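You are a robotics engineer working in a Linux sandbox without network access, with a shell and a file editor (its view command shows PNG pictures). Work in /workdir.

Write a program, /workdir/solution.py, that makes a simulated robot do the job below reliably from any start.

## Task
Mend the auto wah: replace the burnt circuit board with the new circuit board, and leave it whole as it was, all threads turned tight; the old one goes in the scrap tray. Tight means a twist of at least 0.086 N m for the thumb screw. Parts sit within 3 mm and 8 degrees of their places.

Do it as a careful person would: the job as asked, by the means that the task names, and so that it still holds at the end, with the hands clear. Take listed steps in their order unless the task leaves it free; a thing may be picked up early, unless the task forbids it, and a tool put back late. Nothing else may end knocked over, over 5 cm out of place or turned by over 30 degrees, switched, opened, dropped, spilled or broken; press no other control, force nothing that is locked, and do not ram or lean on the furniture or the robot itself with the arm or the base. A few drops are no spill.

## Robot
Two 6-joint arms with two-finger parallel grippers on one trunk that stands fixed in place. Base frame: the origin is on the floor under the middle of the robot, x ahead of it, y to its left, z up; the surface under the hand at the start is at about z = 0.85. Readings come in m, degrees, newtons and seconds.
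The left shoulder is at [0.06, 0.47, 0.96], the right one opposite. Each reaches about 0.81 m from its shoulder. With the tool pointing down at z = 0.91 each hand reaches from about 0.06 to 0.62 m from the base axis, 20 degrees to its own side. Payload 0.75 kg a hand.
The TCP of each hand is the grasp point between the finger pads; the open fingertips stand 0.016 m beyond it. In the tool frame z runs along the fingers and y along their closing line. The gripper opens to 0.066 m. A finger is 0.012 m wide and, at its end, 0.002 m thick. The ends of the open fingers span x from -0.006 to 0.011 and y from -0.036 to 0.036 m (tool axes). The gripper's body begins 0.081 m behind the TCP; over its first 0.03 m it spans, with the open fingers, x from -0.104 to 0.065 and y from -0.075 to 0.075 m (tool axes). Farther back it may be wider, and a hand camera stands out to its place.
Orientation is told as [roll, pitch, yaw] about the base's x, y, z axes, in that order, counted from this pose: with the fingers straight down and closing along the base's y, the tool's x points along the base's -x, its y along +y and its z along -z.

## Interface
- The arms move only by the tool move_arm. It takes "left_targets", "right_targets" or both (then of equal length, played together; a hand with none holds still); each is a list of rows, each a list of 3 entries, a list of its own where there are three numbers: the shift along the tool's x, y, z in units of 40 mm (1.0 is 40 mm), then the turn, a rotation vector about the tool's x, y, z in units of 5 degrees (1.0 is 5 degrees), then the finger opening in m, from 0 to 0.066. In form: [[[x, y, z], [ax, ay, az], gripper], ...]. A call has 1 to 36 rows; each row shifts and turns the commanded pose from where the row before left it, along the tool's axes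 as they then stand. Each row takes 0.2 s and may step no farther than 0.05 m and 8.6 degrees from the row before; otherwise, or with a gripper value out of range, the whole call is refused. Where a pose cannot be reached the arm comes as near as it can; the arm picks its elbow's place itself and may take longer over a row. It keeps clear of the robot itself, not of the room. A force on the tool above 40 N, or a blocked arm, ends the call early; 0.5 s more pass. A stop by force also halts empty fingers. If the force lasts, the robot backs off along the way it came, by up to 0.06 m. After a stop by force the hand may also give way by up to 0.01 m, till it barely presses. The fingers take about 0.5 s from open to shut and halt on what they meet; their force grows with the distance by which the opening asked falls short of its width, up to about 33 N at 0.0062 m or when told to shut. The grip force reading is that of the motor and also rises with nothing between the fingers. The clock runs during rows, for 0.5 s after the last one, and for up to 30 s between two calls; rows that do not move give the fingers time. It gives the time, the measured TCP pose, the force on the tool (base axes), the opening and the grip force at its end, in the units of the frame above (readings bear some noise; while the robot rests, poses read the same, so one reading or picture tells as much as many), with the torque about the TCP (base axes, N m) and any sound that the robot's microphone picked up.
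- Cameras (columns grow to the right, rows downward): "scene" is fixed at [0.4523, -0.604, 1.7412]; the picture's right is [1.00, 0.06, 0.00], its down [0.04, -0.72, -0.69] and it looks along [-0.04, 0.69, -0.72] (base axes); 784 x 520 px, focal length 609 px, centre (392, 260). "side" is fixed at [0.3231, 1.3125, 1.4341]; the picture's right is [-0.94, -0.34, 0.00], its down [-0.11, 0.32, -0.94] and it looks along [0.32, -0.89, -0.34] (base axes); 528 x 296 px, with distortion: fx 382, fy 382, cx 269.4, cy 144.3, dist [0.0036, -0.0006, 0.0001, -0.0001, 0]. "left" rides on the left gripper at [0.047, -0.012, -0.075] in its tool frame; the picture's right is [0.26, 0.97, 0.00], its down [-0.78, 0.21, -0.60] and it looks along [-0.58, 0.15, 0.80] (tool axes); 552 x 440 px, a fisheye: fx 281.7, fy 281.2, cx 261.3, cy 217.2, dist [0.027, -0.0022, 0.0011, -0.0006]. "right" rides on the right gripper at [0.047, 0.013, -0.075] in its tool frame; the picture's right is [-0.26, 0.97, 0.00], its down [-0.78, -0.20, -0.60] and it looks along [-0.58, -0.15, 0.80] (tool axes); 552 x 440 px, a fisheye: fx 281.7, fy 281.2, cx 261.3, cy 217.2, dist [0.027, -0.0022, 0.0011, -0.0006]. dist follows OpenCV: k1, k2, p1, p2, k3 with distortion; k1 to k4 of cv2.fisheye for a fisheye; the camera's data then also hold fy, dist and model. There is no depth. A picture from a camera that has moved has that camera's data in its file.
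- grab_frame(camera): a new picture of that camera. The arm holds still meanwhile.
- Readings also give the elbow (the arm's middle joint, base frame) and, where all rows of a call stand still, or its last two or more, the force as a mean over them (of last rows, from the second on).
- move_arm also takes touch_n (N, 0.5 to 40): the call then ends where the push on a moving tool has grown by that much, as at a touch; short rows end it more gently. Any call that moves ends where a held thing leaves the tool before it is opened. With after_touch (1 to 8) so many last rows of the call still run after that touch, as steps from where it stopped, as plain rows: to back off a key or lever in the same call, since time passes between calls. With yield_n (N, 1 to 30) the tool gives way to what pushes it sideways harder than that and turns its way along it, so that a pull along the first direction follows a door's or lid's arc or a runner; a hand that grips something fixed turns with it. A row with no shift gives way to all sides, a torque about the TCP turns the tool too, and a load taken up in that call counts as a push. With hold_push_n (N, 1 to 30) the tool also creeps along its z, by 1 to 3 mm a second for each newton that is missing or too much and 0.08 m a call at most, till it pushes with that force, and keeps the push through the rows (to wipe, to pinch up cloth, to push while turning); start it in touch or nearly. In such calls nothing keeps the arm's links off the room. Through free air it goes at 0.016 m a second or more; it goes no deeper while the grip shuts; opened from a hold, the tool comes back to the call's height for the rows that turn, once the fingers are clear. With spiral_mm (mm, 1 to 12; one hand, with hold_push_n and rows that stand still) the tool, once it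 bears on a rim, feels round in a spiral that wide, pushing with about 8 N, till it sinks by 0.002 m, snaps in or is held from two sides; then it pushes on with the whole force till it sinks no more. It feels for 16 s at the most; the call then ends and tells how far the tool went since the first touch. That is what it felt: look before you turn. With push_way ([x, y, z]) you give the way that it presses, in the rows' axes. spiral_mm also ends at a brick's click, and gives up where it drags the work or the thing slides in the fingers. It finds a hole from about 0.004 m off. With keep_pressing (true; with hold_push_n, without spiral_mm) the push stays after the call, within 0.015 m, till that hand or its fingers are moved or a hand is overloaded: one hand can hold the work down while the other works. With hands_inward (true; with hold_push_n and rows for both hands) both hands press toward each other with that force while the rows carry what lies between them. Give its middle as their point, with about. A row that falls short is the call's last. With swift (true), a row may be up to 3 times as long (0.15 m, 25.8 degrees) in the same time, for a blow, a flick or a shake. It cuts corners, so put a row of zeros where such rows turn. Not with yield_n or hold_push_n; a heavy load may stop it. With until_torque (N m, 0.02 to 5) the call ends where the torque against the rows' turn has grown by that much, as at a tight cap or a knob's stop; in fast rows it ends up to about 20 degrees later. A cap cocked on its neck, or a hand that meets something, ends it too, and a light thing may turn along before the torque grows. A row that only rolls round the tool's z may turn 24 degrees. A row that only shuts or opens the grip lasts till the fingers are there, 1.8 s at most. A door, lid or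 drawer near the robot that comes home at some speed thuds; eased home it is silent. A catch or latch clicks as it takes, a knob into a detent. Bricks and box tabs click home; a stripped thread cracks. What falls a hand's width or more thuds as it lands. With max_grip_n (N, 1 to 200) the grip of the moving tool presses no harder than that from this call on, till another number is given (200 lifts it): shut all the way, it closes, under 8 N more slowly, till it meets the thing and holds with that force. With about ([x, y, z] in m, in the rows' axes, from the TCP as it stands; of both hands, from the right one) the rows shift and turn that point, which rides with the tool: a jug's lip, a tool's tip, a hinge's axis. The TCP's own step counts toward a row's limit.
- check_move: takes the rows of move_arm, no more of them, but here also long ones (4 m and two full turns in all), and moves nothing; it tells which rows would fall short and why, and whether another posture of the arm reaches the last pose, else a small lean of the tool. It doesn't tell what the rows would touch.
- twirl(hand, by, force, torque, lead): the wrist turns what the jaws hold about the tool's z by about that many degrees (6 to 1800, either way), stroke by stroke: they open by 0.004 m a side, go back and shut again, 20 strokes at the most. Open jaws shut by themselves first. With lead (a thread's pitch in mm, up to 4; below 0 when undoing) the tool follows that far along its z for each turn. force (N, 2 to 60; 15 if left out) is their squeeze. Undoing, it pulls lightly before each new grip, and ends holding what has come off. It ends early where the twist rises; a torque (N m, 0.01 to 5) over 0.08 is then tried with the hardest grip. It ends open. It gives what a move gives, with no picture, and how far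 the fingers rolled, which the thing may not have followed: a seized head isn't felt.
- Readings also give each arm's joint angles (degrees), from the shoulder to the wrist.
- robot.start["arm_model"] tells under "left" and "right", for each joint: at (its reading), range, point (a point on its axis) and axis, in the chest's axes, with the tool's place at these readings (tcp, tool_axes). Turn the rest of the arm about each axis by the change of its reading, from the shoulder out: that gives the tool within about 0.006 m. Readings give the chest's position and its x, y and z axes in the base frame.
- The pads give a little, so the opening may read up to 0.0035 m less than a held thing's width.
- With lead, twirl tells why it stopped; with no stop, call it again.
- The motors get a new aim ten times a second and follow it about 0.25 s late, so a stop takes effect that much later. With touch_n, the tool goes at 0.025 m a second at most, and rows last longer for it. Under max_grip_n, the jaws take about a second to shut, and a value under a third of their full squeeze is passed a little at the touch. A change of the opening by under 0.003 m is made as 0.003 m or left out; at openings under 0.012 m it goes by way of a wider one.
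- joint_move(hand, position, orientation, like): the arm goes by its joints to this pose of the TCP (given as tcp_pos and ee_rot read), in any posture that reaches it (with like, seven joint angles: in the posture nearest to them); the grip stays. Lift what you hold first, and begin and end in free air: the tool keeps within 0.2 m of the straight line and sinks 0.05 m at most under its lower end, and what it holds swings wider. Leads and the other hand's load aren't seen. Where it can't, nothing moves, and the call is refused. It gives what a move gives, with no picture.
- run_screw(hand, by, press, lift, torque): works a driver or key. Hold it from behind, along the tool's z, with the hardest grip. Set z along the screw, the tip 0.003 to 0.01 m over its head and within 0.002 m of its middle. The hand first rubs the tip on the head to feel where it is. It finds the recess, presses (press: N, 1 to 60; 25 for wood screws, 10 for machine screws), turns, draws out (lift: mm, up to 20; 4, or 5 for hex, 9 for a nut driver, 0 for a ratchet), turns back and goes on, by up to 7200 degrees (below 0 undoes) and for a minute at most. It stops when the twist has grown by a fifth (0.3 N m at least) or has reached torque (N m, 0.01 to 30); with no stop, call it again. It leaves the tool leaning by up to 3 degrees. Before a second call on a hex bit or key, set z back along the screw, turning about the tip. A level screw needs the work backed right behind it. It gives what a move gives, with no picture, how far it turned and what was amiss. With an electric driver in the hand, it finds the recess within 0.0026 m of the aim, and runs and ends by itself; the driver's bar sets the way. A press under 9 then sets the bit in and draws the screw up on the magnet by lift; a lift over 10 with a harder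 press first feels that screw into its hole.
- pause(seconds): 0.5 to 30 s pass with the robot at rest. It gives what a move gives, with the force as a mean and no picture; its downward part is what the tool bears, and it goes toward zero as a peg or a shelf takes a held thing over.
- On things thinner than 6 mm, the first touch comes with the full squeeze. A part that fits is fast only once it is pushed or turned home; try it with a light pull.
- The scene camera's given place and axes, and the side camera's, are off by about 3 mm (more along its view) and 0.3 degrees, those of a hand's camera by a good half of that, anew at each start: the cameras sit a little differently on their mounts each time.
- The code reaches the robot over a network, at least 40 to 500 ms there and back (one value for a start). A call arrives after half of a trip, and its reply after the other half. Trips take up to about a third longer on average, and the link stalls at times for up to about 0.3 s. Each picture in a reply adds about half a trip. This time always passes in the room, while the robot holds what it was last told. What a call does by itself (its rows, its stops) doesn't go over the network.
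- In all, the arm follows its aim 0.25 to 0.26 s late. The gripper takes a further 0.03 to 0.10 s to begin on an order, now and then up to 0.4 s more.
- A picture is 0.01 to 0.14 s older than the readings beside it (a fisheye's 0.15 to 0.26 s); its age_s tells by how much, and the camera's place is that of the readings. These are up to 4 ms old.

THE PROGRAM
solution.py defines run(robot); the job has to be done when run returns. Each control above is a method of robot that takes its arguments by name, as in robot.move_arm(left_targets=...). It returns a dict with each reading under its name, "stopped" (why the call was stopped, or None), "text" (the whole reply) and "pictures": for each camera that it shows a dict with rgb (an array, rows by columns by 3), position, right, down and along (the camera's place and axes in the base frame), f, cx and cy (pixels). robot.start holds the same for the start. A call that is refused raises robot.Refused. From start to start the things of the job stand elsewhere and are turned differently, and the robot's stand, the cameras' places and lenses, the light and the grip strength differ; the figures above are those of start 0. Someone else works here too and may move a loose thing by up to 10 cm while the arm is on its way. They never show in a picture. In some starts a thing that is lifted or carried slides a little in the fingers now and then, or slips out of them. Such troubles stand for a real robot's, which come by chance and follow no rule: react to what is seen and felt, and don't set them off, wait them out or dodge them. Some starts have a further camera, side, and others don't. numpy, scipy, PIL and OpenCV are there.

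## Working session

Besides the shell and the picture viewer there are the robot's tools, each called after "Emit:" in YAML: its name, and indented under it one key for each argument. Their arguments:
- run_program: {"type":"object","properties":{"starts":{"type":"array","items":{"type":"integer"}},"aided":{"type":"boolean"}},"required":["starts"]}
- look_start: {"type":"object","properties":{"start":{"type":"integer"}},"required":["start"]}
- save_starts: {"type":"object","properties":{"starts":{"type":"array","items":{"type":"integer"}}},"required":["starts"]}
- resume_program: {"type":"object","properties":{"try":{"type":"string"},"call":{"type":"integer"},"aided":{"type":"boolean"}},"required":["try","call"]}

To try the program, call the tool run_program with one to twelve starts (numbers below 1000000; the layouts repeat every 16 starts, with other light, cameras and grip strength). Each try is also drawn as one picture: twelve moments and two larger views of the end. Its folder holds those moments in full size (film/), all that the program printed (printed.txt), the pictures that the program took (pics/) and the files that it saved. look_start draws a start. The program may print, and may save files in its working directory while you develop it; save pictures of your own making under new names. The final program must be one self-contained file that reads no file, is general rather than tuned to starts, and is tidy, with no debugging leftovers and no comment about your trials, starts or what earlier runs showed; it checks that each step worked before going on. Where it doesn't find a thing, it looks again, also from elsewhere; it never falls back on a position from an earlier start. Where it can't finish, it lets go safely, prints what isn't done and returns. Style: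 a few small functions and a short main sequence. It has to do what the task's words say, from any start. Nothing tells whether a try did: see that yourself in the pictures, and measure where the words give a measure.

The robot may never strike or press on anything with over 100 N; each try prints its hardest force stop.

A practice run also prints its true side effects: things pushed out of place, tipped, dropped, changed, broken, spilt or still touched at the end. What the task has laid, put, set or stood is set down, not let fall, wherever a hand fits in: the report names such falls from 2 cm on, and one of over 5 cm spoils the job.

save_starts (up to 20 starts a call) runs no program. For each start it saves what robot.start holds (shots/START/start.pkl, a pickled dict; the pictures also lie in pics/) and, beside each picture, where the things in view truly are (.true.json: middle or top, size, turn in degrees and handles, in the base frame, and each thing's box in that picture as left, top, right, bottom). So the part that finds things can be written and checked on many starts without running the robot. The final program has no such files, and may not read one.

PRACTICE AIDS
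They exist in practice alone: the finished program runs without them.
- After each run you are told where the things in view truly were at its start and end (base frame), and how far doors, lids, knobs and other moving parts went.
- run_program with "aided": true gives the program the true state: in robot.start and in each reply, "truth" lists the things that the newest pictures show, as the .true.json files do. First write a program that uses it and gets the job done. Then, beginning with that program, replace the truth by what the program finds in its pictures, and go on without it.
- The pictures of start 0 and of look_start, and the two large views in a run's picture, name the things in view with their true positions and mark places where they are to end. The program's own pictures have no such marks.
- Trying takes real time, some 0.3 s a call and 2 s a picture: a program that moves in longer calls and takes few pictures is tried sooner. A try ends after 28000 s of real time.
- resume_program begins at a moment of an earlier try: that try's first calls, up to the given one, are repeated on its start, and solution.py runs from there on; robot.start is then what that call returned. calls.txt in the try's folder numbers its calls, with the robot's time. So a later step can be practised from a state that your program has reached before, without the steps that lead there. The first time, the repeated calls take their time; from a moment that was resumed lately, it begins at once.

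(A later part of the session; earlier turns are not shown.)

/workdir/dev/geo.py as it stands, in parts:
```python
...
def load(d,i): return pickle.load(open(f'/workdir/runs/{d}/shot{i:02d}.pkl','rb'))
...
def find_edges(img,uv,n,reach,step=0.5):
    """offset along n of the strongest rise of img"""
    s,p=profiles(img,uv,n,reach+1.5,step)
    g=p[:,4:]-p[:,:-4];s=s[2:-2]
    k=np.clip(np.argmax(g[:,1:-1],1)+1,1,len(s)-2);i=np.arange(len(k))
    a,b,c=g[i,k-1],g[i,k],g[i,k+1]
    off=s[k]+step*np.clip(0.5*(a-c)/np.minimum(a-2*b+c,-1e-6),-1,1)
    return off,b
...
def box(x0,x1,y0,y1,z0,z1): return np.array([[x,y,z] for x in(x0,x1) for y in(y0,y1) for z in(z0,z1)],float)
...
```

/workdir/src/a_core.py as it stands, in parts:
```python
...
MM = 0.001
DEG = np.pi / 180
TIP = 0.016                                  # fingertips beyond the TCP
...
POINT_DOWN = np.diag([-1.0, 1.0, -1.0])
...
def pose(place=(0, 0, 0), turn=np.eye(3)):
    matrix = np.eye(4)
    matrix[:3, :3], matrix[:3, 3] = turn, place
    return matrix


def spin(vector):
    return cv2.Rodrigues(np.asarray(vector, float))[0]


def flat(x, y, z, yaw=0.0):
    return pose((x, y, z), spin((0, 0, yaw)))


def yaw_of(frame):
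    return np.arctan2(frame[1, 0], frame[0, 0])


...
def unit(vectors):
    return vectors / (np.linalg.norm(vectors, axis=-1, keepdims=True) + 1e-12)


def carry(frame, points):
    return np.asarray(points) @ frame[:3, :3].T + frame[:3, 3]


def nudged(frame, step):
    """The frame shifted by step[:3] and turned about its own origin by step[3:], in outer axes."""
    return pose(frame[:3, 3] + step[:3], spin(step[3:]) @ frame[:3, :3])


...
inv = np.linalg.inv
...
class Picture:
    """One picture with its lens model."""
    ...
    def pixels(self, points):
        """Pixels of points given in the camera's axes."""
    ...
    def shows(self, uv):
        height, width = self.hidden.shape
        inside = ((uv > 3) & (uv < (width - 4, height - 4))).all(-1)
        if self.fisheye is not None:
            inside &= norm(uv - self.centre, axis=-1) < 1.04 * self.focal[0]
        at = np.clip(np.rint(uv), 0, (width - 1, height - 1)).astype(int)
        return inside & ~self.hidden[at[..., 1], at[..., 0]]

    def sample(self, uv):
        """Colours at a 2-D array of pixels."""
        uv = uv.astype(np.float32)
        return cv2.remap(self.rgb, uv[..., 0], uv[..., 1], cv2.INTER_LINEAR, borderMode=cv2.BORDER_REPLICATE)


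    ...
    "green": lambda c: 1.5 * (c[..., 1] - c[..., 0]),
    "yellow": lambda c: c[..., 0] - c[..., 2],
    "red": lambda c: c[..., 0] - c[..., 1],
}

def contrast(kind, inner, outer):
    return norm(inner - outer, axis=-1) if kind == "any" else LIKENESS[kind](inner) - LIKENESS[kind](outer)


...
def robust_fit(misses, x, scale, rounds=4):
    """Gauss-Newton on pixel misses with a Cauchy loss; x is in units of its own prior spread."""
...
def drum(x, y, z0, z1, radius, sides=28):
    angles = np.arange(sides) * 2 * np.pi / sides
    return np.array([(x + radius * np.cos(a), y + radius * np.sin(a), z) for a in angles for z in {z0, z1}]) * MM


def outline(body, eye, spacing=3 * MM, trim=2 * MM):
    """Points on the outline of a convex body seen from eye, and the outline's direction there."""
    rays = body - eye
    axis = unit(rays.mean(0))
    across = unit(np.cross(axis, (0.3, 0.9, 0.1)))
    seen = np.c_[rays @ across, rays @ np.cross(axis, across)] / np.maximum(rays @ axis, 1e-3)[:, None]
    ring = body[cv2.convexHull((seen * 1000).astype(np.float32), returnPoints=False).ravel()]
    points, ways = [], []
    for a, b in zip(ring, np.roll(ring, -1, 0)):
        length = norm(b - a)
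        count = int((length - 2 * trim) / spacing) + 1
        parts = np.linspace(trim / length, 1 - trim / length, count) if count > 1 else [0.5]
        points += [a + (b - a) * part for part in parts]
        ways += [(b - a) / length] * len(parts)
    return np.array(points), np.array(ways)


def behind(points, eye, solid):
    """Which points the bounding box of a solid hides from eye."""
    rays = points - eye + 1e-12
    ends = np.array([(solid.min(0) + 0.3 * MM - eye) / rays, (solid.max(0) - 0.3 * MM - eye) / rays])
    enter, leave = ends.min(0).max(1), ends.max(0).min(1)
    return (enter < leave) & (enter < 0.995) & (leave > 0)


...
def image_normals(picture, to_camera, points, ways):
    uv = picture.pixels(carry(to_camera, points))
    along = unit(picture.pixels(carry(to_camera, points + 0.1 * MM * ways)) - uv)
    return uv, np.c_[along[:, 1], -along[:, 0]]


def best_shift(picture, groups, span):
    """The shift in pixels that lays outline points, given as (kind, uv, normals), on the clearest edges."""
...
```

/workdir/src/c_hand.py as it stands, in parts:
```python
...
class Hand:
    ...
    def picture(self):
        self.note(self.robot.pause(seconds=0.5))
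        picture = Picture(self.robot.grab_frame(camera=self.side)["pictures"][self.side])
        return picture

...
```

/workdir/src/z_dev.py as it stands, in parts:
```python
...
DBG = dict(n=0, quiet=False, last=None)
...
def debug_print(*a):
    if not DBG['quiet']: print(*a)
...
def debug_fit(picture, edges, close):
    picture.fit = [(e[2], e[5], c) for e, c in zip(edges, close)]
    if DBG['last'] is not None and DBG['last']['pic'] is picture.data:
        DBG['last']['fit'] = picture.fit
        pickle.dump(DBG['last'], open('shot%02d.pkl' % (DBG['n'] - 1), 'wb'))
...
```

View /workdir/dev/c2.png

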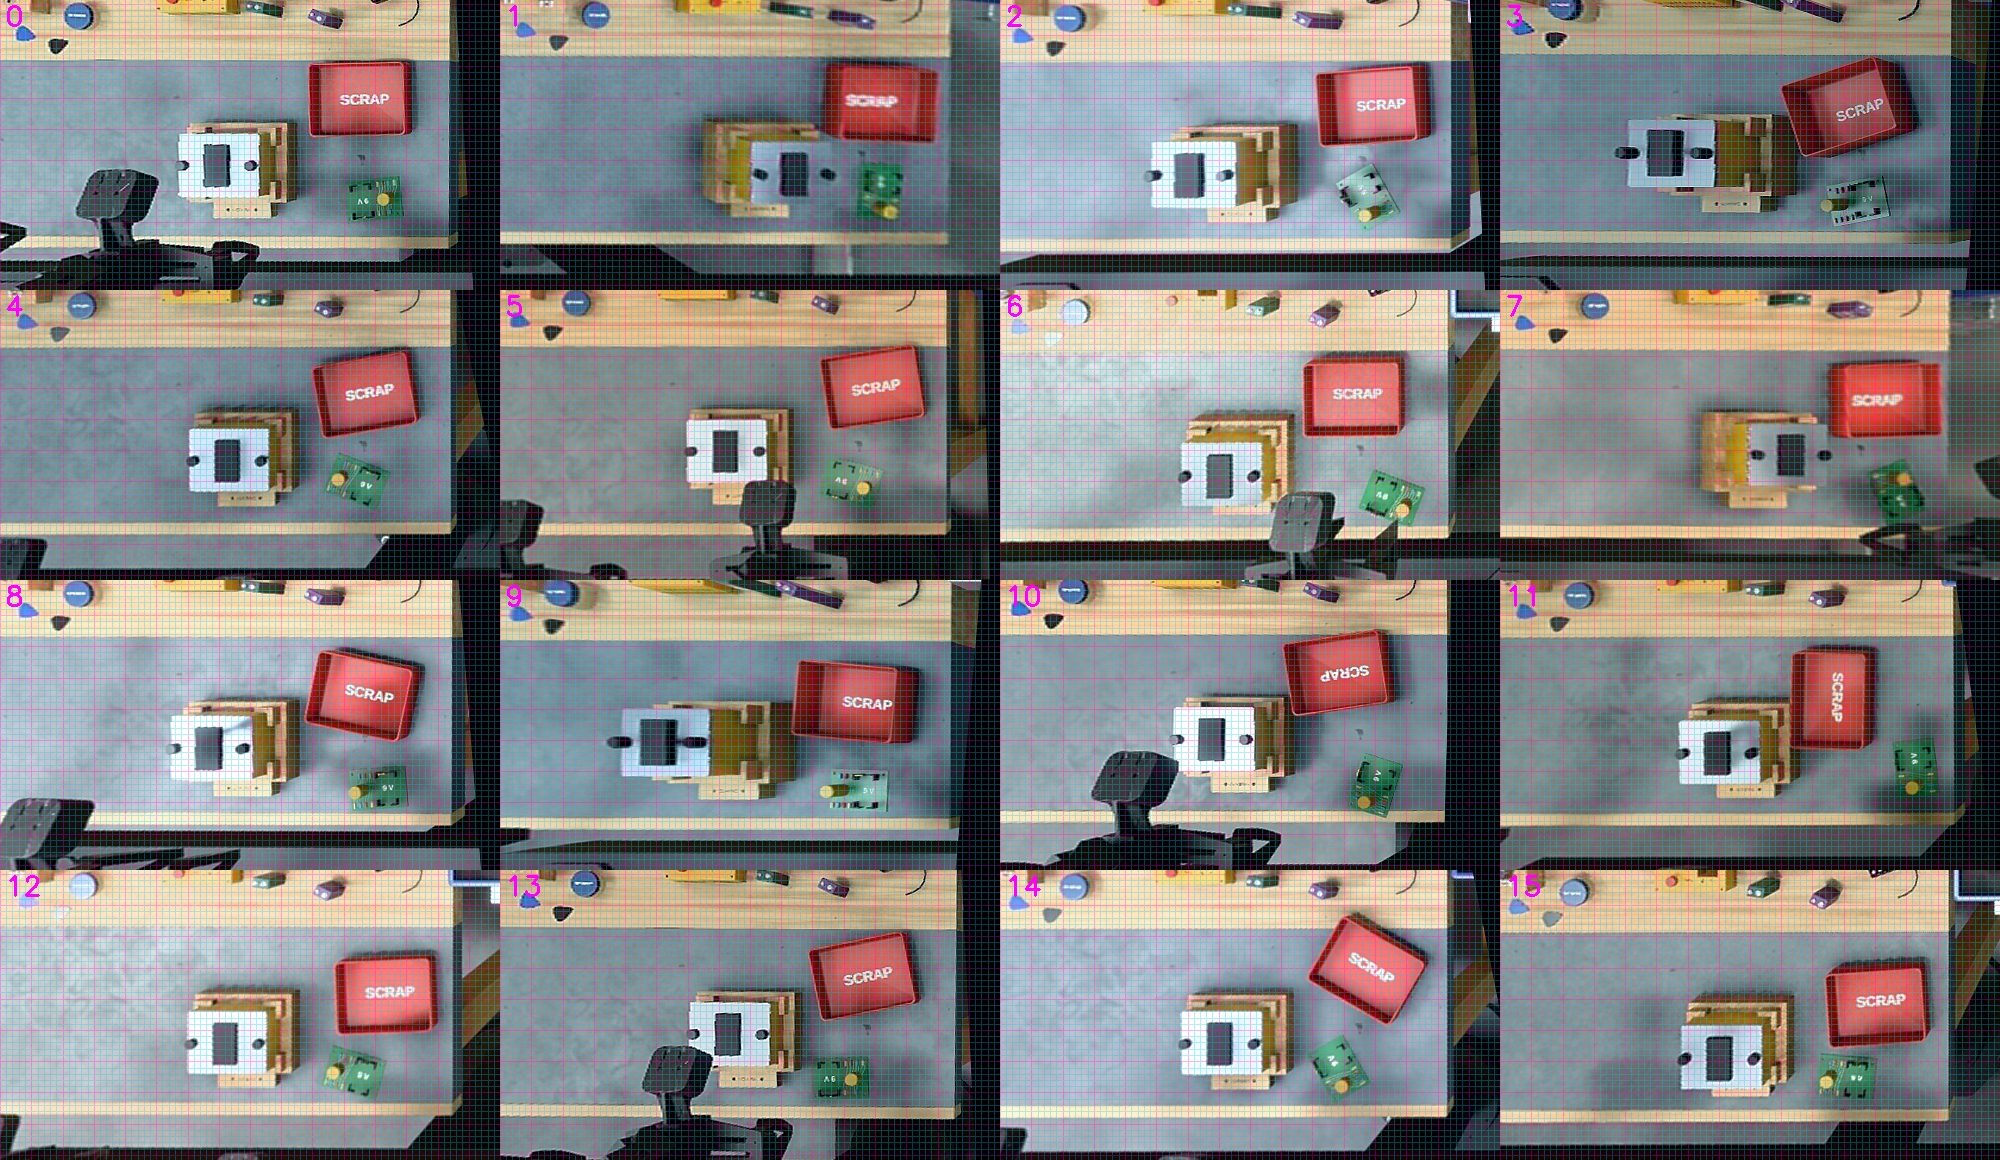

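```bash
cd /workdir && cp -r src src_old1 && python3 - <<'EOF'
s=open('src/a_core.py').read()
s=s.replace('''    "yellow": lambda c: c[..., 0] - c[..., 2],
''','''    "yellow": lambda c: c[..., 0] - c[..., 2],
    "blue": lambda c: c[..., 2] - c[..., 1],
''')
s=s.replace('''def outline(body''','''def rounded(x0, x1, y0, y1, z0, z1, radius):
    ball = unit(np.indices((3, 3, 3)).reshape(3, -1).T - 1.0) * radius * MM
    core = box(x0 + radius, x1 - radius, y0 + radius, y1 - radius, z0 + radius, z1 - radius)
    return (core[:, None] + ball).reshape(-1, 3)


def outline(body''')
open('src/a_core.py','w').write(s)
EOF
cat > src/b_track.py <<'EOF'


# ---------------------------------------------------------------- finding and tracking things by their outlines

def spread(xy, z, tilt, yaw):
    """How unsure a pose is, from mm and degrees."""
    return np.array([xy * MM, xy * MM, z * MM, tilt * DEG, tilt * DEG, yaw * DEG])


FIXED = spread(0, 0, 0, 0)


class Thing:
    """A rigid thing: convex parts as (kind of surface, corners), the solids that hide others, and its pose."""

    def __init__(self, name, parts, solids, size, base=0.0, grip=None):
        self.name, self.parts, self.solids, self.grip = name, parts, solids, grip
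        self.size = np.array(size) * MM     # of its footprint
        self.base = base                    # height of its frame over what it lies on
        self.frame = None
        self.hand = None                    # the hand that holds it; frame is then given in that tool's axes
        self.match = 0.0                    # share of its outline that the last picture confirmed

    def world(self, tool=None):
        if self.hand is None:
            return self.frame
        return (self.hand.tool if tool is None else tool) @ self.frame


def likely_poses(picture, camera, thing, near, span, count=4, grain=2 * MM, rim=50):
    """Level poses at near's height and within span of it where a top view shows the thing's outline best."""
    steps = np.arange(-int(span / grain) - rim, int(span / grain) + rim + 1) * grain
    grid = np.stack(np.meshgrid(steps, steps, [0.0], indexing="ij"), -1)[:, :, 0] + near[:3, 3]
    inner = len(steps) - 2 * rim
    yaws = np.arange(48) * np.pi / 24
    scores = np.zeros((len(yaws), inner, inner), np.float32)
    for kind, body in thing.parts:
        if np.ptp(body[:, :2], axis=0).min() < 12 * MM:
            continue
        uv = picture.pixels(carry(inv(camera), grid + (0, 0, body[:, 2].max())))
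        view, seen = picture.sample(uv), picture.shows(uv).astype(np.uint8)
        seen = cv2.erode(seen, np.ones((5, 5), np.uint8))
        rises = []
        for angle in yaws[::2]:
            dx, dy = 1.5 * np.cos(angle), 1.5 * np.sin(angle)
            sides = [cv2.warpAffine(view, np.array([[1, 0, k * dy], [0, 1, k * dx]]), seen.shape) for k in (1, -1)]
            rises.append((np.clip(contrast(kind, *sides) / 40, -0.5, 1) * seen * (0.4 if kind == "any" else 1)))
        points, ways = outline(body, np.array([0, 0, 9.0]), spacing=6 * MM)
        outward = np.arctan2(ways[:, 1], ways[:, 0]) + np.pi / 2
        for score, yaw in zip(scores, yaws):
            cells = np.rint(carry(flat(0, 0, 0, yaw), points)[:, :2] / grain).astype(int) + rim
            for (i, j), way in zip(cells, np.rint((outward + yaw) / yaws[2]).astype(int)):
                score += rises[way % len(rises)][i:i + inner, j:j + inner]
    for _ in range(count):
        k, i, j = np.unravel_index(np.argmax(scores), scores.shape)
        yield flat(*grid[i + rim, j + rim], yaws[k])
        scores[np.arange(k - 4, k + 5) % len(yaws), max(i - 8, 0):i + 9, max(j - 8, 0):j + 9] = 0


def visible_outline(picture, camera, thing, frames):
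    """Per part: kind, outline points in the thing's axes, their pixels and outward normals."""
    to_camera = inv(camera) @ frames[thing]
    eye = inv(to_camera)[:3, 3]
    for kind, body in thing.parts:
        if carry(to_camera, body)[:, 2].min() < 0.01:
            continue
        points, ways = outline(body, eye)
        uv, normals = image_normals(picture, to_camera, points, ways)
        seen = picture.shows(uv)
        for other, frame in frames.items():
            into = inv(frame) @ frames[thing]
            for solid in other.solids:
                if solid is not body:
                    seen &= ~behind(carry(into, points), carry(into, eye), solid)
        if seen.any():
            yield kind, points[seen], uv[seen], normals[seen]


def track(picture, tool, mount, tool_spread, spreads, others=(), search=0, tool_search=0):
    """Fit the tool's pose and the things' poses to a picture; spreads tell how unsure each is.

    The search ranges are in pixels. Returns the tool's pose and the things' frames, and sets each thing's match."""
    things = list(spreads)
    scale = np.concatenate([tool_spread, *spreads.values(), [0.4]])
    free = scale > 0

    def state(x):
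        steps = np.zeros(len(scale))
        steps[free] = x * scale[free]
        moved = nudged(tool, steps[:6])
        own = {t: t.frame @ nudged(np.eye(4), steps[6 * k + 6:6 * k + 12]) for k, t in enumerate(things)}
        return moved, own, {t: f if t.hand is None else moved @ f for t, f in own.items()}, steps[-1]

    def misses(x):
        moved, _, frames, bloom = state(x)
        to_camera = inv(moved @ mount)
        return np.concatenate([
            (((picture.pixels(carry(to_camera @ frames[thing], points)) - found) * normals).sum(1) - bloom * dark) * ok
            for thing, points, found, normals, dark, ok in edges] + [[0.0]])

    x = np.zeros(free.sum())
    for reach in (7, 5, 3, 2, 2):
        moved, _, frames, _ = state(x)
        frames.update({t: t.world(moved) for t in others})
        groups = [(t, *g) for t in things for g in visible_outline(picture, moved @ mount, t, frames)]
        shifts = dict.fromkeys(things, 0)
        if reach == 7:
            still = [t for t in things if t.hand is None]
            for some, span in [(still, tool_search)] + [([t], search) for t in things if spreads[t].any()]:
                shift = best_shift(picture, [(k, uv + shifts[t], n) for t, k, _, uv, n in groups if t in some], span)
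                shifts.update({t: shifts[t] + shift for t in some})
        edges = []
        for thing, kind, points, uv, normals in groups:
            offsets, strength = find_edges(picture, kind, uv + shifts[thing], normals, min(reach, 4 if kind == "any" else 7))
            found = uv + shifts[thing] + offsets[:, None] * normals
            edges.append((thing, points, found, normals, kind == "dark", strength > (12 if kind == "any" else 16)))
        x = robust_fit(misses, x, max(0.6, reach / 4), rounds=3)
    close = np.split(abs(misses(x)) < 1, np.cumsum([len(e[1]) for e in edges]))
    for thing in things:
        hits = [c & e[5] for c, e in zip(close, edges) if e[0] is thing]
        thing.match = np.concatenate(hits).sum() / max(sum(map(len, hits)), 10) if hits else 0.0
    debug_fit(picture, edges, close)  # DEV
    return state(x)[:2]


def search_for(picture, camera, thing, near, span, others=()):
    """Look for a lying thing round near; sets its frame and tells whether it was recognised."""
    before, fits = thing.frame, []
    for thing.frame in likely_poses(picture, camera, thing, near, span):
        frames = track(picture, camera, np.eye(4), spread(0, 4, 1, 0), {thing: spread(4, 0, 0, 5)}, others)[1]
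        fits.append((thing.match, frames[thing]))
    debug_print("   search", thing.name, [(round(float(m), 2), f[:2, 3].round(3).tolist(), round(yaw_of(f) / DEG)) for m, f in fits])  # DEV
    good = 0.85 * max(match for match, _ in fits)
    thing.match, frame = next(fit for fit in fits if fit[0] >= good)
    thing.frame = frame if thing.match > 0.5 else before
    return thing.match > 0.5
EOF
rm src/c_hand.py; cat > src/c_things.py <<'EOF'


# ---------------------------------------------------------------- the things, in mm and in their own axes
# Seen from above, each has its long side along y; the case's and plate's origin is the middle of the rim.

TABLE = 0.85
RIM = TABLE + 58 * MM
MAT = np.array([(-120, -305), (160, 330)]) * MM             # corners of the work mat, from the cradle
BOARD_SEAT = flat(0, 0, -24 * MM)                           # in the case
BATTERY_SEAT = flat(0, -16 * MM, 1.6 * MM)                  # on a board
SCREW_SEATS = [flat(0, y * MM, 3 * MM) for y in (51, -51)]  # on the plate
TRAY_FLOOR = 4 * MM


class Grip:
    """The ways to hold a thing: poses of the tool in its axes, each with a cost."""

    def __init__(self, width, opening, tips, yaws):
        self.width, self.opening = width * MM, opening * MM
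        tools, costs = [], []
        for tip, tip_cost in tips.items():
            for yaw, yaw_cost in yaws.items():
                for lean in np.array([0, 4, -4, 8, -8, 12, -12, 16, -17, 20, 25]) * DEG:
                    place = flat(*np.array(tip) * MM + (0, 0, 4 * MM * abs(np.sin(lean))), yaw * DEG)
                    tools.append(place @ pose(turn=spin((0, -lean, 0)) @ POINT_DOWN) @ pose((-2 * MM, 0, -TIP)))
                    costs.append(tip_cost + yaw_cost + (lean / (20 * DEG)) ** 2)
        self.tools, self.costs = np.array(tools), np.array(costs)


def make_case():
    walls = [box(*sorted((44 * k, 47 * k)), -59.5, 59.5, -50, 0) for k in (1, -1)]
    walls += [box(-47, 47, *sorted((56.6 * k, 59.5 * k)), -50, 0) for k in (1, -1)]
    edges = [box(-47, 47, -59.5, 59.5, 0, 0), box(-44, 44, -56.6, 56.6, 0, 0)]
    edges += [drum(0, y, 0, 0, 5, sides=16) for y in (51, -51)]
    return Thing("case", [("any", edge) for edge in edges], walls, (94, 119))


def make_plate():
    handle, sheet = box(-31.7, 31.7, -17.8, 17.8, 3, 11), box(-47, 47, -59.5, 59.5, 0, 3)
    grip = Grip(35.3, 50, {(0, 0, 5): 0, (-8, 0, 5): 0.1}, {0: 0, 180: 0.5})
    return Thing("back plate", [("dark", handle), ("any", box(-47, 47, -59.5, 59.5, 3, 3))], [handle, sheet],
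                 (94, 119), 3 * MM, grip)


def make_screw():
    head = drum(0, 0, 1.3, 9.2, 7.8)
    return Thing("thumb screw", [("dark", head)], [head], (16, 16))


def make_board(name, knob_kind):
    sheet, knob = box(-33, 33, -45, 45, 0, 1.6), drum(0, 25.2, 1.6, 18, 9.15)
    bars = [box(*sorted((a * x, a * 27.3)), *sorted((b * y - 16, b * 16.3 - 16)), 1.6, 8.1)
            for a in (1, -1) for b in (1, -1) for x, y in ((17, 13.9), (24.9, 5.9))]
    parts = [("green", box(-33, 33, -45, 45, 1.6, 1.6)), (knob_kind, drum(0, 25.2, 18, 18, 9.15))]
    grip = Grip(18.4, 32, {(0, 25.2, 5.5): 0}, {90: 0, 75: 0.1, 105: 0.1, 60: 0.5, 120: 0.5})
    return Thing(name, parts + [("dark", bar) for bar in bars], [sheet, knob, *bars], (66, 90), 0, grip)


def make_battery():
    body = rounded(-24.2, 20.1, -13, 13, 0, 17.8, 1.9)
    grip = Grip(25.4, 35, {(0, 0, 5): 0}, {0: 0, 180: 0.5})
    return Thing("battery", [("blue", body)], [body], (49, 26), 0, grip)


def make_tray():
    return Thing("scrap tray", [("red", box(-57.5, 57.5, -75, 75, 0, 28))], [], (115, 150))
EOF
cat > dev/lib.py <<'EOF'
import glob,pickle,json,sys,time
exec(''.join(open(f).read() for f in sorted(glob.glob('/workdir/src/[a-z]_*.py'))))
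import geo
EOF
cat > dev/t_find.py <<'EOF'
exec(open('/workdir/dev/lib.py').read())
DBG['quiet']=len(sys.argv)<2
for i in range(16):
    s=pickle.load(open(f'/workdir/shots/{i}/start.pkl','rb'))
    T=json.load(open(f'/workdir/shots/{i}/pics/000_scene.true.json'));T=T if isinstance(T,list) else T['things']
    T={t['name']:t for t in T}
    pic=Picture(s['pictures']['scene']);out=[];t0=time.time()
    plate=make_plate();plate.parts+=[('dark',carry(f,make_screw().parts[0][1])) for f in SCREW_SEATS]
    for th,nm,near,span,per in((plate,'back plate',flat(.38,.05,RIM),.25,180),(make_board('new','yellow'),'new circuit board',flat(.36,-.1,TABLE),.25,360),(make_tray(),'scrap tray',flat(.36,-.1,TABLE),.25,180)):
        ok=search_for(pic,pic.frame,th,near,span)
        t=T[nm];out.append((round(float(th.match),2),((th.frame[:2,3]-t['centre'][:2])/MM).round().tolist(),round((yaw_of(th.frame)/DEG-t['yaw']-90+per/2)%per-per/2)) if ok else ('NO',th.match))
    print(i,out,'%.1fs'%(time.time()-t0))
EOF
cd dev; python3 t_find.py
```

```text
0 [(0.96, [0.0, -1.0], 0), (0.96, [-2.0, 1.0], 0), (0.88, [-3.0, 7.0], 0)] 1.2s
1 [(0.89, [3.0, 3.0], 0), (0.79, [3.0, 3.0], -1), (0.91, [3.0, -6.0], -1)] 1.2s
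2 [(0.99, [-2.0, -11.0], 0), (0.87, [-2.0, -5.0], 1), (0.86, [-3.0, 7.0], 0)] 1.2s
3 [(0.97, [8.0, -3.0], 0), (0.61, [5.0, 0.0], 0), (0.93, [10.0, 13.0], 0)] 1.2s
4 [(0.97, [4.0, -4.0], 0), (0.91, [5.0, -1.0], 0), (0.92, [1.0, 3.0], 1)] 1.2s
5 [(0.96, [4.0, 1.0], 0), (0.93, [5.0, 5.0], 0), (0.89, [3.0, 8.0], 0)] 1.1s
6 [(0.96, [-2.0, -2.0], 0), (0.88, [-1.0, 2.0], 0), (0.92, [-5.0, 8.0], 1)] 1.2s
7 [(0.94, [-2.0, 7.0], 0), (0.85, [-2.0, 6.0], 0), (0.87, [-2.0, 3.0], 0)] 1.2s
8 [(0.93, [6.0, -8.0], 0), (0.92, [3.0, -4.0], 0), (0.92, [3.0, 8.0], 0)] 1.2s
9 [(0.96, [-3.0, -7.0], 0), (0.78, [-3.0, -3.0], 0), (0.94, [-2.0, 6.0], 0)] 1.2s
10 [(0.95, [6.0, -0.0], 0), (0.9, [7.0, 4.0], 0), (0.93, [6.0, 13.0], 0)] 1.2s
11 [(0.97, [3.0, -11.0], 0), (0.89, [3.0, -7.0], 0), (0.92, [1.0, 5.0], 1)] 1.2s
12 [(0.97, [6.0, -10.0], 0), (0.87, [4.0, -5.0], 0), (0.93, [-0.0, 1.0], 1)] 1.2s
13 [(0.91, [1.0, -12.0], 0), (0.95, [-1.0, -9.0], 0), (0.92, [0.0, -6.0], 0)] 1.2s
14 [(0.97, [3.0, -1.0], 0), (0.87, [1.0, 3.0], 0), (0.93, [0.0, 7.0], 0)] 1.2s
15 [(0.97, [-2.0, -1.0], 0), (0.88, [-4.0, 3.0], 0), (0.93, [-10.0, 5.0], 0)] 1.2s
```

```bash
cd /workdir && ls -la . src src_old1 dev && cat mk.sh && cat src/a_core.py
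```

```text
.:
total 68
drwxr-xr-x 10 agent agent  4096 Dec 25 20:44 .
drwxr-xr-x 22 root  root   4096 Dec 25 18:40 ..
drwxr-xr-x  2 agent agent  4096 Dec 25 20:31 __pycache__
drwxr-xr-x  2 agent agent  4096 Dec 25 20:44 dev
-rwxr-xr-x  1 agent agent   136 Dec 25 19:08 mk.sh
drwxr-xr-x  2 agent agent  4096 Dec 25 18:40 pics
drwxr-xr-x 16 agent agent  4096 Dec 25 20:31 runs
drwxr-xr-x 18 agent agent  4096 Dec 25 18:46 shots
-rw-r--r--  1 agent agent 23597 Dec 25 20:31 solution.py
drwxr-xr-x  2 agent agent  4096 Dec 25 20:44 src
drwxr-xr-x  2 agent agent  4096 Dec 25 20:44 src_old1
drwxr-xr-x  3 agent agent  4096 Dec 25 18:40 start0

dev:
total 16568
drwxr-xr-x  2 agent agent    4096 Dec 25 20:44 .
drwxr-xr-x 10 agent agent    4096 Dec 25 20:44 ..
-rw-r--r--  1 agent agent     972 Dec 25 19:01 b1.py
-rw-r--r--  1 agent agent    1034 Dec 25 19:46 b2.py
-rw-r--r--  1 agent agent     922 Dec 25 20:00 b3.py
-rw-r--r--  1 agent agent     194 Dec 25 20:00 b4.py
-rw-r--r--  1 agent agent    1773 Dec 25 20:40 b5.py
-rw-r--r--  1 agent agent    1928 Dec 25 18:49 base.py
-rw-r--r--  1 agent agent 2465890 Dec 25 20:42 c.png
-rw-r--r--  1 agent agent 4408960 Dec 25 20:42 c2.png
-rw-r--r--  1 agent agent     392 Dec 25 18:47 crop.py
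-rw-r--r--  1 agent agent     805 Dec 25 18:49 e1.py
-rw-r--r--  1 agent agent    1346 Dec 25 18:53 e2.py
-rw-r--r--  1 agent agent     770 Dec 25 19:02 e3.py
-rw-r--r--  1 agent agent    3372 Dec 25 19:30 e4.py
-rw-r--r--  1 agent agent    6255 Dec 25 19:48 e5.py
-rw-r--r--  1 agent agent    2144 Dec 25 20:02 e6.py
-rw-r--r--  1 agent agent    1091 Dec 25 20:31 e7.py
-rw-r--r--  1 agent agent    2149 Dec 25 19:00 fing.pkl
-rw-r--r--  1 agent agent    3405 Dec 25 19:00 fing.py
-rw-r--r--  1 agent agent    1087 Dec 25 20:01 fr.py
-rw-r--r--  1 agent agent     799 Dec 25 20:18 fr2.py
-rw-r--r--  1 agent agent     811 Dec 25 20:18 fr3.py
-rw-r--r--  1 agent agent   11686 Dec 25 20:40 geo.py
-rw-r--r--  1 agent agent     842 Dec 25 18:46 lay.py
-rw-r--r--  1 agent agent     128 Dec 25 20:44 lib.py
-rw-r--r--  1 agent agent 2493408 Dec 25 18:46 scenes0.png
-rw-r--r--  1 agent agent 2483441 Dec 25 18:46 scenes1.png
-rw-r--r--  1 agent agent 2421254 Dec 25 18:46 scenes2.png
-rw-r--r--  1 agent agent 2554014 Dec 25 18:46 scenes3.png
-rw-r--r--  1 agent agent     932 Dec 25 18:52 sheet.py
-rw-r--r--  1 agent agent     959 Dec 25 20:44 t_find.py
-rw-r--r--  1 agent agent     543 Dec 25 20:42 tops.py

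src:
total 36
drwxr-xr-x  2 agent agent  4096 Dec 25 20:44 .
drwxr-xr-x 10 agent agent  4096 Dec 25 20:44 ..
-rw-r--r--  1 agent agent 10193 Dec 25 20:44 a_core.py
-rw-r--r--  1 agent agent  7179 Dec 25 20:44 b_track.py
-rw-r--r--  1 agent agent  3160 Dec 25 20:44 c_things.py
-rw-r--r--  1 agent agent  3632 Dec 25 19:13 z_dev.py

src_old1:
total 36
drwxr-xr-x  2 agent agent 4096 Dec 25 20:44 .
drwxr-xr-x 10 agent agent 4096 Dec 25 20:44 ..
-rw-r--r--  1 agent agent 9883 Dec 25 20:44 a_core.py
-rw-r--r--  1 agent agent 3994 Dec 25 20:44 b_track.py
-rw-r--r--  1 agent agent 4997 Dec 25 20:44 c_hand.py
-rw-r--r--  1 agent agent 3632 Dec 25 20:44 z_dev.py
#!/bin/bash
# mk.sh <extra dev file>
cd /workdir; cat src/[a-y]_*.py src/z_dev.py "$@" > solution.py; python3 -m py_compile solution.py
"""Replace the burnt circuit board of the auto wah."""
import cv2
import numpy as np
from scipy.spatial.transform import Rotation

MM = 0.001
DEG = np.pi / 180
TIP = 0.016                                  # fingertips beyond the TCP
WIDE = 0.066                                 # fingers fully open
POINT_DOWN = np.diag([-1.0, 1.0, -1.0])


class Trouble(Exception):
    """A step could not be done."""


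# ---------------------------------------------------------------- poses (4 x 4 matrices)

def pose(place=(0, 0, 0), turn=np.eye(3)):
    matrix = np.eye(4)
    matrix[:3, :3], matrix[:3, 3] = turn, place
    return matrix


def spin(vector):
    return cv2.Rodrigues(np.asarray(vector, float))[0]


def flat(x, y, z, yaw=0.0):
    return pose((x, y, z), spin((0, 0, yaw)))


def yaw_of(frame):
    return np.arctan2(frame[1, 0], frame[0, 0])


def wrap(angle):
    return (angle + np.pi) % (2 * np.pi) - np.pi


def unit(vectors):
    return vectors / (np.linalg.norm(vectors, axis=-1, keepdims=True) + 1e-12)


def carry(frame, points):
    return np.asarray(points) @ frame[:3, :3].T + frame[:3, 3]


def nudged(frame, step):
    """The frame shifted by step[:3] and turned about its own origin by step[3:], in outer axes."""
    return pose(frame[:3, 3] + step[:3], spin(step[3:]) @ frame[:3, :3])


def step_to(goal, frame):
    """The step that nudges frame onto goal."""
    turn = Rotation.from_matrix(goal[:3, :3] @ frame[:3, :3].T).as_rotvec()
    return np.r_[goal[:3, 3] - frame[:3, 3], turn]


def raised(frame, height):
    return pose(frame[:3, 3] + (0, 0, height), frame[:3, :3])


inv = np.linalg.inv
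norm = np.linalg.norm


# ---------------------------------------------------------------- cameras

class Picture:
    """One picture with its lens model."""

    def __init__(self, data):
        self.rgb = cv2.GaussianBlur(data["rgb"].astype(np.float32), (0, 0), 0.7)
        self.focal = np.array([data["f"], data.get("fy", data["f"])])
        self.centre = np.array([data["cx"], data["cy"]])
        self.fisheye = data["dist"] if data.get("model") == "fisheye" else None
        u, _, v = np.linalg.svd(np.array([data["right"], data["down"], data["along"]]).T)
        self.frame = pose(data["position"], u @ v)
        self.hidden = np.zeros(self.rgb.shape[:2], bool)

    def pixels(self, points):
        """Pixels of points given in the camera's axes."""
        if self.fisheye is None:
            return self.centre + self.focal * points[..., :2] / np.maximum(points[..., 2:], 1e-3)
        radius = np.hypot(points[..., 0], points[..., 1]) + 1e-12
        angle = np.arctan2(radius, points[..., 2])
        bent = angle * np.polyval([*self.fisheye[::-1], 1], np.minimum(angle, 1.4) ** 2)
        return self.centre + self.focal * points[..., :2] * (bent / radius)[..., None]

    def shows(self, uv):
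        height, width = self.hidden.shape
        inside = ((uv > 3) & (uv < (width - 4, height - 4))).all(-1)
        if self.fisheye is not None:
            inside &= norm(uv - self.centre, axis=-1) < 1.04 * self.focal[0]
        at = np.clip(np.rint(uv), 0, (width - 1, height - 1)).astype(int)
        return inside & ~self.hidden[at[..., 1], at[..., 0]]

    def sample(self, uv):
        """Colours at a 2-D array of pixels."""
        uv = uv.astype(np.float32)
        return cv2.remap(self.rgb, uv[..., 0], uv[..., 1], cv2.INTER_LINEAR, borderMode=cv2.BORDER_REPLICATE)


# How much a colour looks like each kind of surface; "any" takes every change of colour for an edge.
LIKENESS = {
    "dark": lambda c: -c.max(-1),
    "finger": lambda c: -np.minimum(c.max(-1), 150),
    "green": lambda c: 1.5 * (c[..., 1] - c[..., 0]),
    "yellow": lambda c: c[..., 0] - c[..., 2],
    "blue": lambda c: c[..., 2] - c[..., 1],
    "red": lambda c: c[..., 0] - c[..., 1],
}


def contrast(kind, inner, outer):
    return norm(inner - outer, axis=-1) if kind == "any" else LIKENESS[kind](inner) - LIKENESS[kind](outer)


def find_edges(picture, kind, uv, normals, reach):
    """Offsets along the outward normals of the best edges, and their contrast."""
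    along = np.arange(-reach - 1.5, reach + 1.6, 0.5)
    colours = picture.sample(uv[:, None] + along[:, None] * normals[:, None])
    along = along[2:-2]
    rise = contrast(kind, colours[:, :-4], colours[:, 4:])
    best = 1 + np.argmax((rise * np.exp(-0.35 * (along / reach) ** 2))[:, 1:-1], axis=1)
    before, peak, after = (rise[np.arange(len(uv)), best + k] for k in (-1, 0, 1))
    between = 0.5 * (before - after) / np.minimum(before - 2 * peak + after, -1e-6)
    return along[best] + 0.5 * np.clip(between, -1, 1), peak


def robust_fit(misses, x, scale, rounds=4):
    """Gauss-Newton on pixel misses with a Cauchy loss; x is in units of its own prior spread."""
    for _ in range(rounds):
        miss = misses(x)
        slope = np.array([(misses(x + 1e-3 * e) - miss) / 1e-3 for e in np.eye(len(x))]).T
        weight = 1 / (1 + (miss / scale) ** 2) / max(scale, 1.0) ** 2
        x = x - np.linalg.solve(slope.T @ (slope * weight[:, None]) + np.eye(len(x)), slope.T @ (weight * miss) + x)
    return x


# ---------------------------------------------------------------- shapes

def box(x0, x1, y0, y1, z0, z1):
    return np.array([(x, y, z) for x in (x0, x1) for y in (y0, y1) for z in {z0, z1}]) * MM


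def drum(x, y, z0, z1, radius, sides=28):
    angles = np.arange(sides) * 2 * np.pi / sides
    return np.array([(x + radius * np.cos(a), y + radius * np.sin(a), z) for a in angles for z in {z0, z1}]) * MM


def rounded(x0, x1, y0, y1, z0, z1, radius):
    ball = unit(np.indices((3, 3, 3)).reshape(3, -1).T - 1.0) * radius * MM
    core = box(x0 + radius, x1 - radius, y0 + radius, y1 - radius, z0 + radius, z1 - radius)
    return (core[:, None] + ball).reshape(-1, 3)


def outline(body, eye, spacing=3 * MM, trim=2 * MM):
    """Points on the outline of a convex body seen from eye, and the outline's direction there."""
    rays = body - eye
    axis = unit(rays.mean(0))
    across = unit(np.cross(axis, (0.3, 0.9, 0.1)))
    seen = np.c_[rays @ across, rays @ np.cross(axis, across)] / np.maximum(rays @ axis, 1e-3)[:, None]
    ring = body[cv2.convexHull((seen * 1000).astype(np.float32), returnPoints=False).ravel()]
    points, ways = [], []
    for a, b in zip(ring, np.roll(ring, -1, 0)):
        length = norm(b - a)
        count = int((length - 2 * trim) / spacing) + 1
        parts = np.linspace(trim / length, 1 - trim / length, count) if count > 1 else [0.5]
        points += [a + (b - a) * part for part in parts]
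        ways += [(b - a) / length] * len(parts)
    return np.array(points), np.array(ways)


def behind(points, eye, solid):
    """Which points the bounding box of a solid hides from eye."""
    rays = points - eye + 1e-12
    ends = np.array([(solid.min(0) + 0.3 * MM - eye) / rays, (solid.max(0) - 0.3 * MM - eye) / rays])
    enter, leave = ends.min(0).max(1), ends.max(0).min(1)
    return (enter < leave) & (enter < 0.995) & (leave > 0)


def finger_rim(gap, side):
    """The corners of a finger's outline, in the tool frame."""
    corners = np.array([(15.8, 17.1, -20), (8.4, 1.7, 16), (8.4, 0.1, 16), (-1.2, 0.1, 16), (-17.8, 4.8, -30)]) * MM
    return (corners + (0, gap / 2, 0)) * (1, side, 1)


def finger_mask(picture, mount, gap):
    mask = np.zeros(picture.hidden.shape, np.uint8)
    roots = np.array([(22, 30, -50), (22, 6, -50), (-28, 7, -58), (-28, 30, -58)]) * MM
    for side in (-1, 1):
        blade, hub = ((part + (0, gap / 2, 0)) * (1, side, 1) for part in (roots, box(0, 25.5, 3, 32, -70, -36)))
        for body in (np.vstack([finger_rim(gap, side), blade]), hub):
            points = np.linspace(body[:, None], body[None], 7).reshape(-1, 3)
            uv = picture.pixels(carry(inv(mount), points))
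            cv2.fillConvexPoly(mask, cv2.convexHull(np.rint(uv).astype(np.int32)), 1)
    return cv2.dilate(mask, np.ones((9, 9), np.uint8)) > 0


def image_normals(picture, to_camera, points, ways):
    uv = picture.pixels(carry(to_camera, points))
    along = unit(picture.pixels(carry(to_camera, points + 0.1 * MM * ways)) - uv)
    return uv, np.c_[along[:, 1], -along[:, 0]]


def best_shift(picture, groups, span):
    """The shift in pixels that lays outline points, given as (kind, uv, normals), on the clearest edges."""
    steps = np.arange(-span, span + 1, 2.0)
    shifts = np.stack(np.meshgrid(steps, steps), -1).reshape(-1, 2)
    score = -2e-4 * norm(shifts, axis=1) ** 2
    for kind, uv, normals in groups:
        at = uv + shifts[:, None]
        rise = contrast(kind, picture.sample(at - 2.5 * normals), picture.sample(at + 2.5 * normals))
        score += (np.clip(rise / 60, -0.5, 1) * picture.shows(at)).sum(1) * (0.3 if kind == "any" else 1)
    return shifts[np.argmax(score)]


def calibrate_mount(picture, mount, gap):
    """The camera's true place on the hand, from the outline of the open fingers; and how well it fits."""
    points, ways = [], []
    for side in (-1, 1):
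        rim = finger_rim(gap, side)
        for k, first, last, count in ((0, 0.25, 0.95, 12), (2, 0.15, 0.85, 8), (3, 0.04, 0.8, 14)):
            points += list(rim[k] + np.linspace(first, last, count)[:, None] * (rim[k + 1] - rim[k]))
            ways += [-side * unit(rim[k + 1] - rim[k])] * count
    points, ways = np.array(points), np.array(ways)
    spread = np.array([3 * MM] * 3 + [0.2 * DEG] * 3)
    x = np.zeros(6)
    uv, normals = image_normals(picture, inv(mount), points, ways)
    near_tip = points[:, 2] > 4 * MM
    shift = best_shift(picture, [("finger", uv[near_tip], normals[near_tip])], 24)
    for reach in (8, 5, 3, 2):
        uv, normals = image_normals(picture, inv(nudged(mount, x * spread)), points, ways)
        offsets, strength = find_edges(picture, "finger", uv + shift, normals, reach)
        found, shift = uv + shift + offsets[:, None] * normals, 0

        def misses(x):
            at = picture.pixels(carry(inv(nudged(mount, x * spread)), points))
            return ((at - found) * normals).sum(1) * (strength > 15)
        x = robust_fit(misses, x, max(0.6, reach / 4))
    return nudged(mount, x * spread), np.mean((abs(misses(x)) < 1) & (strength > 15))
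```

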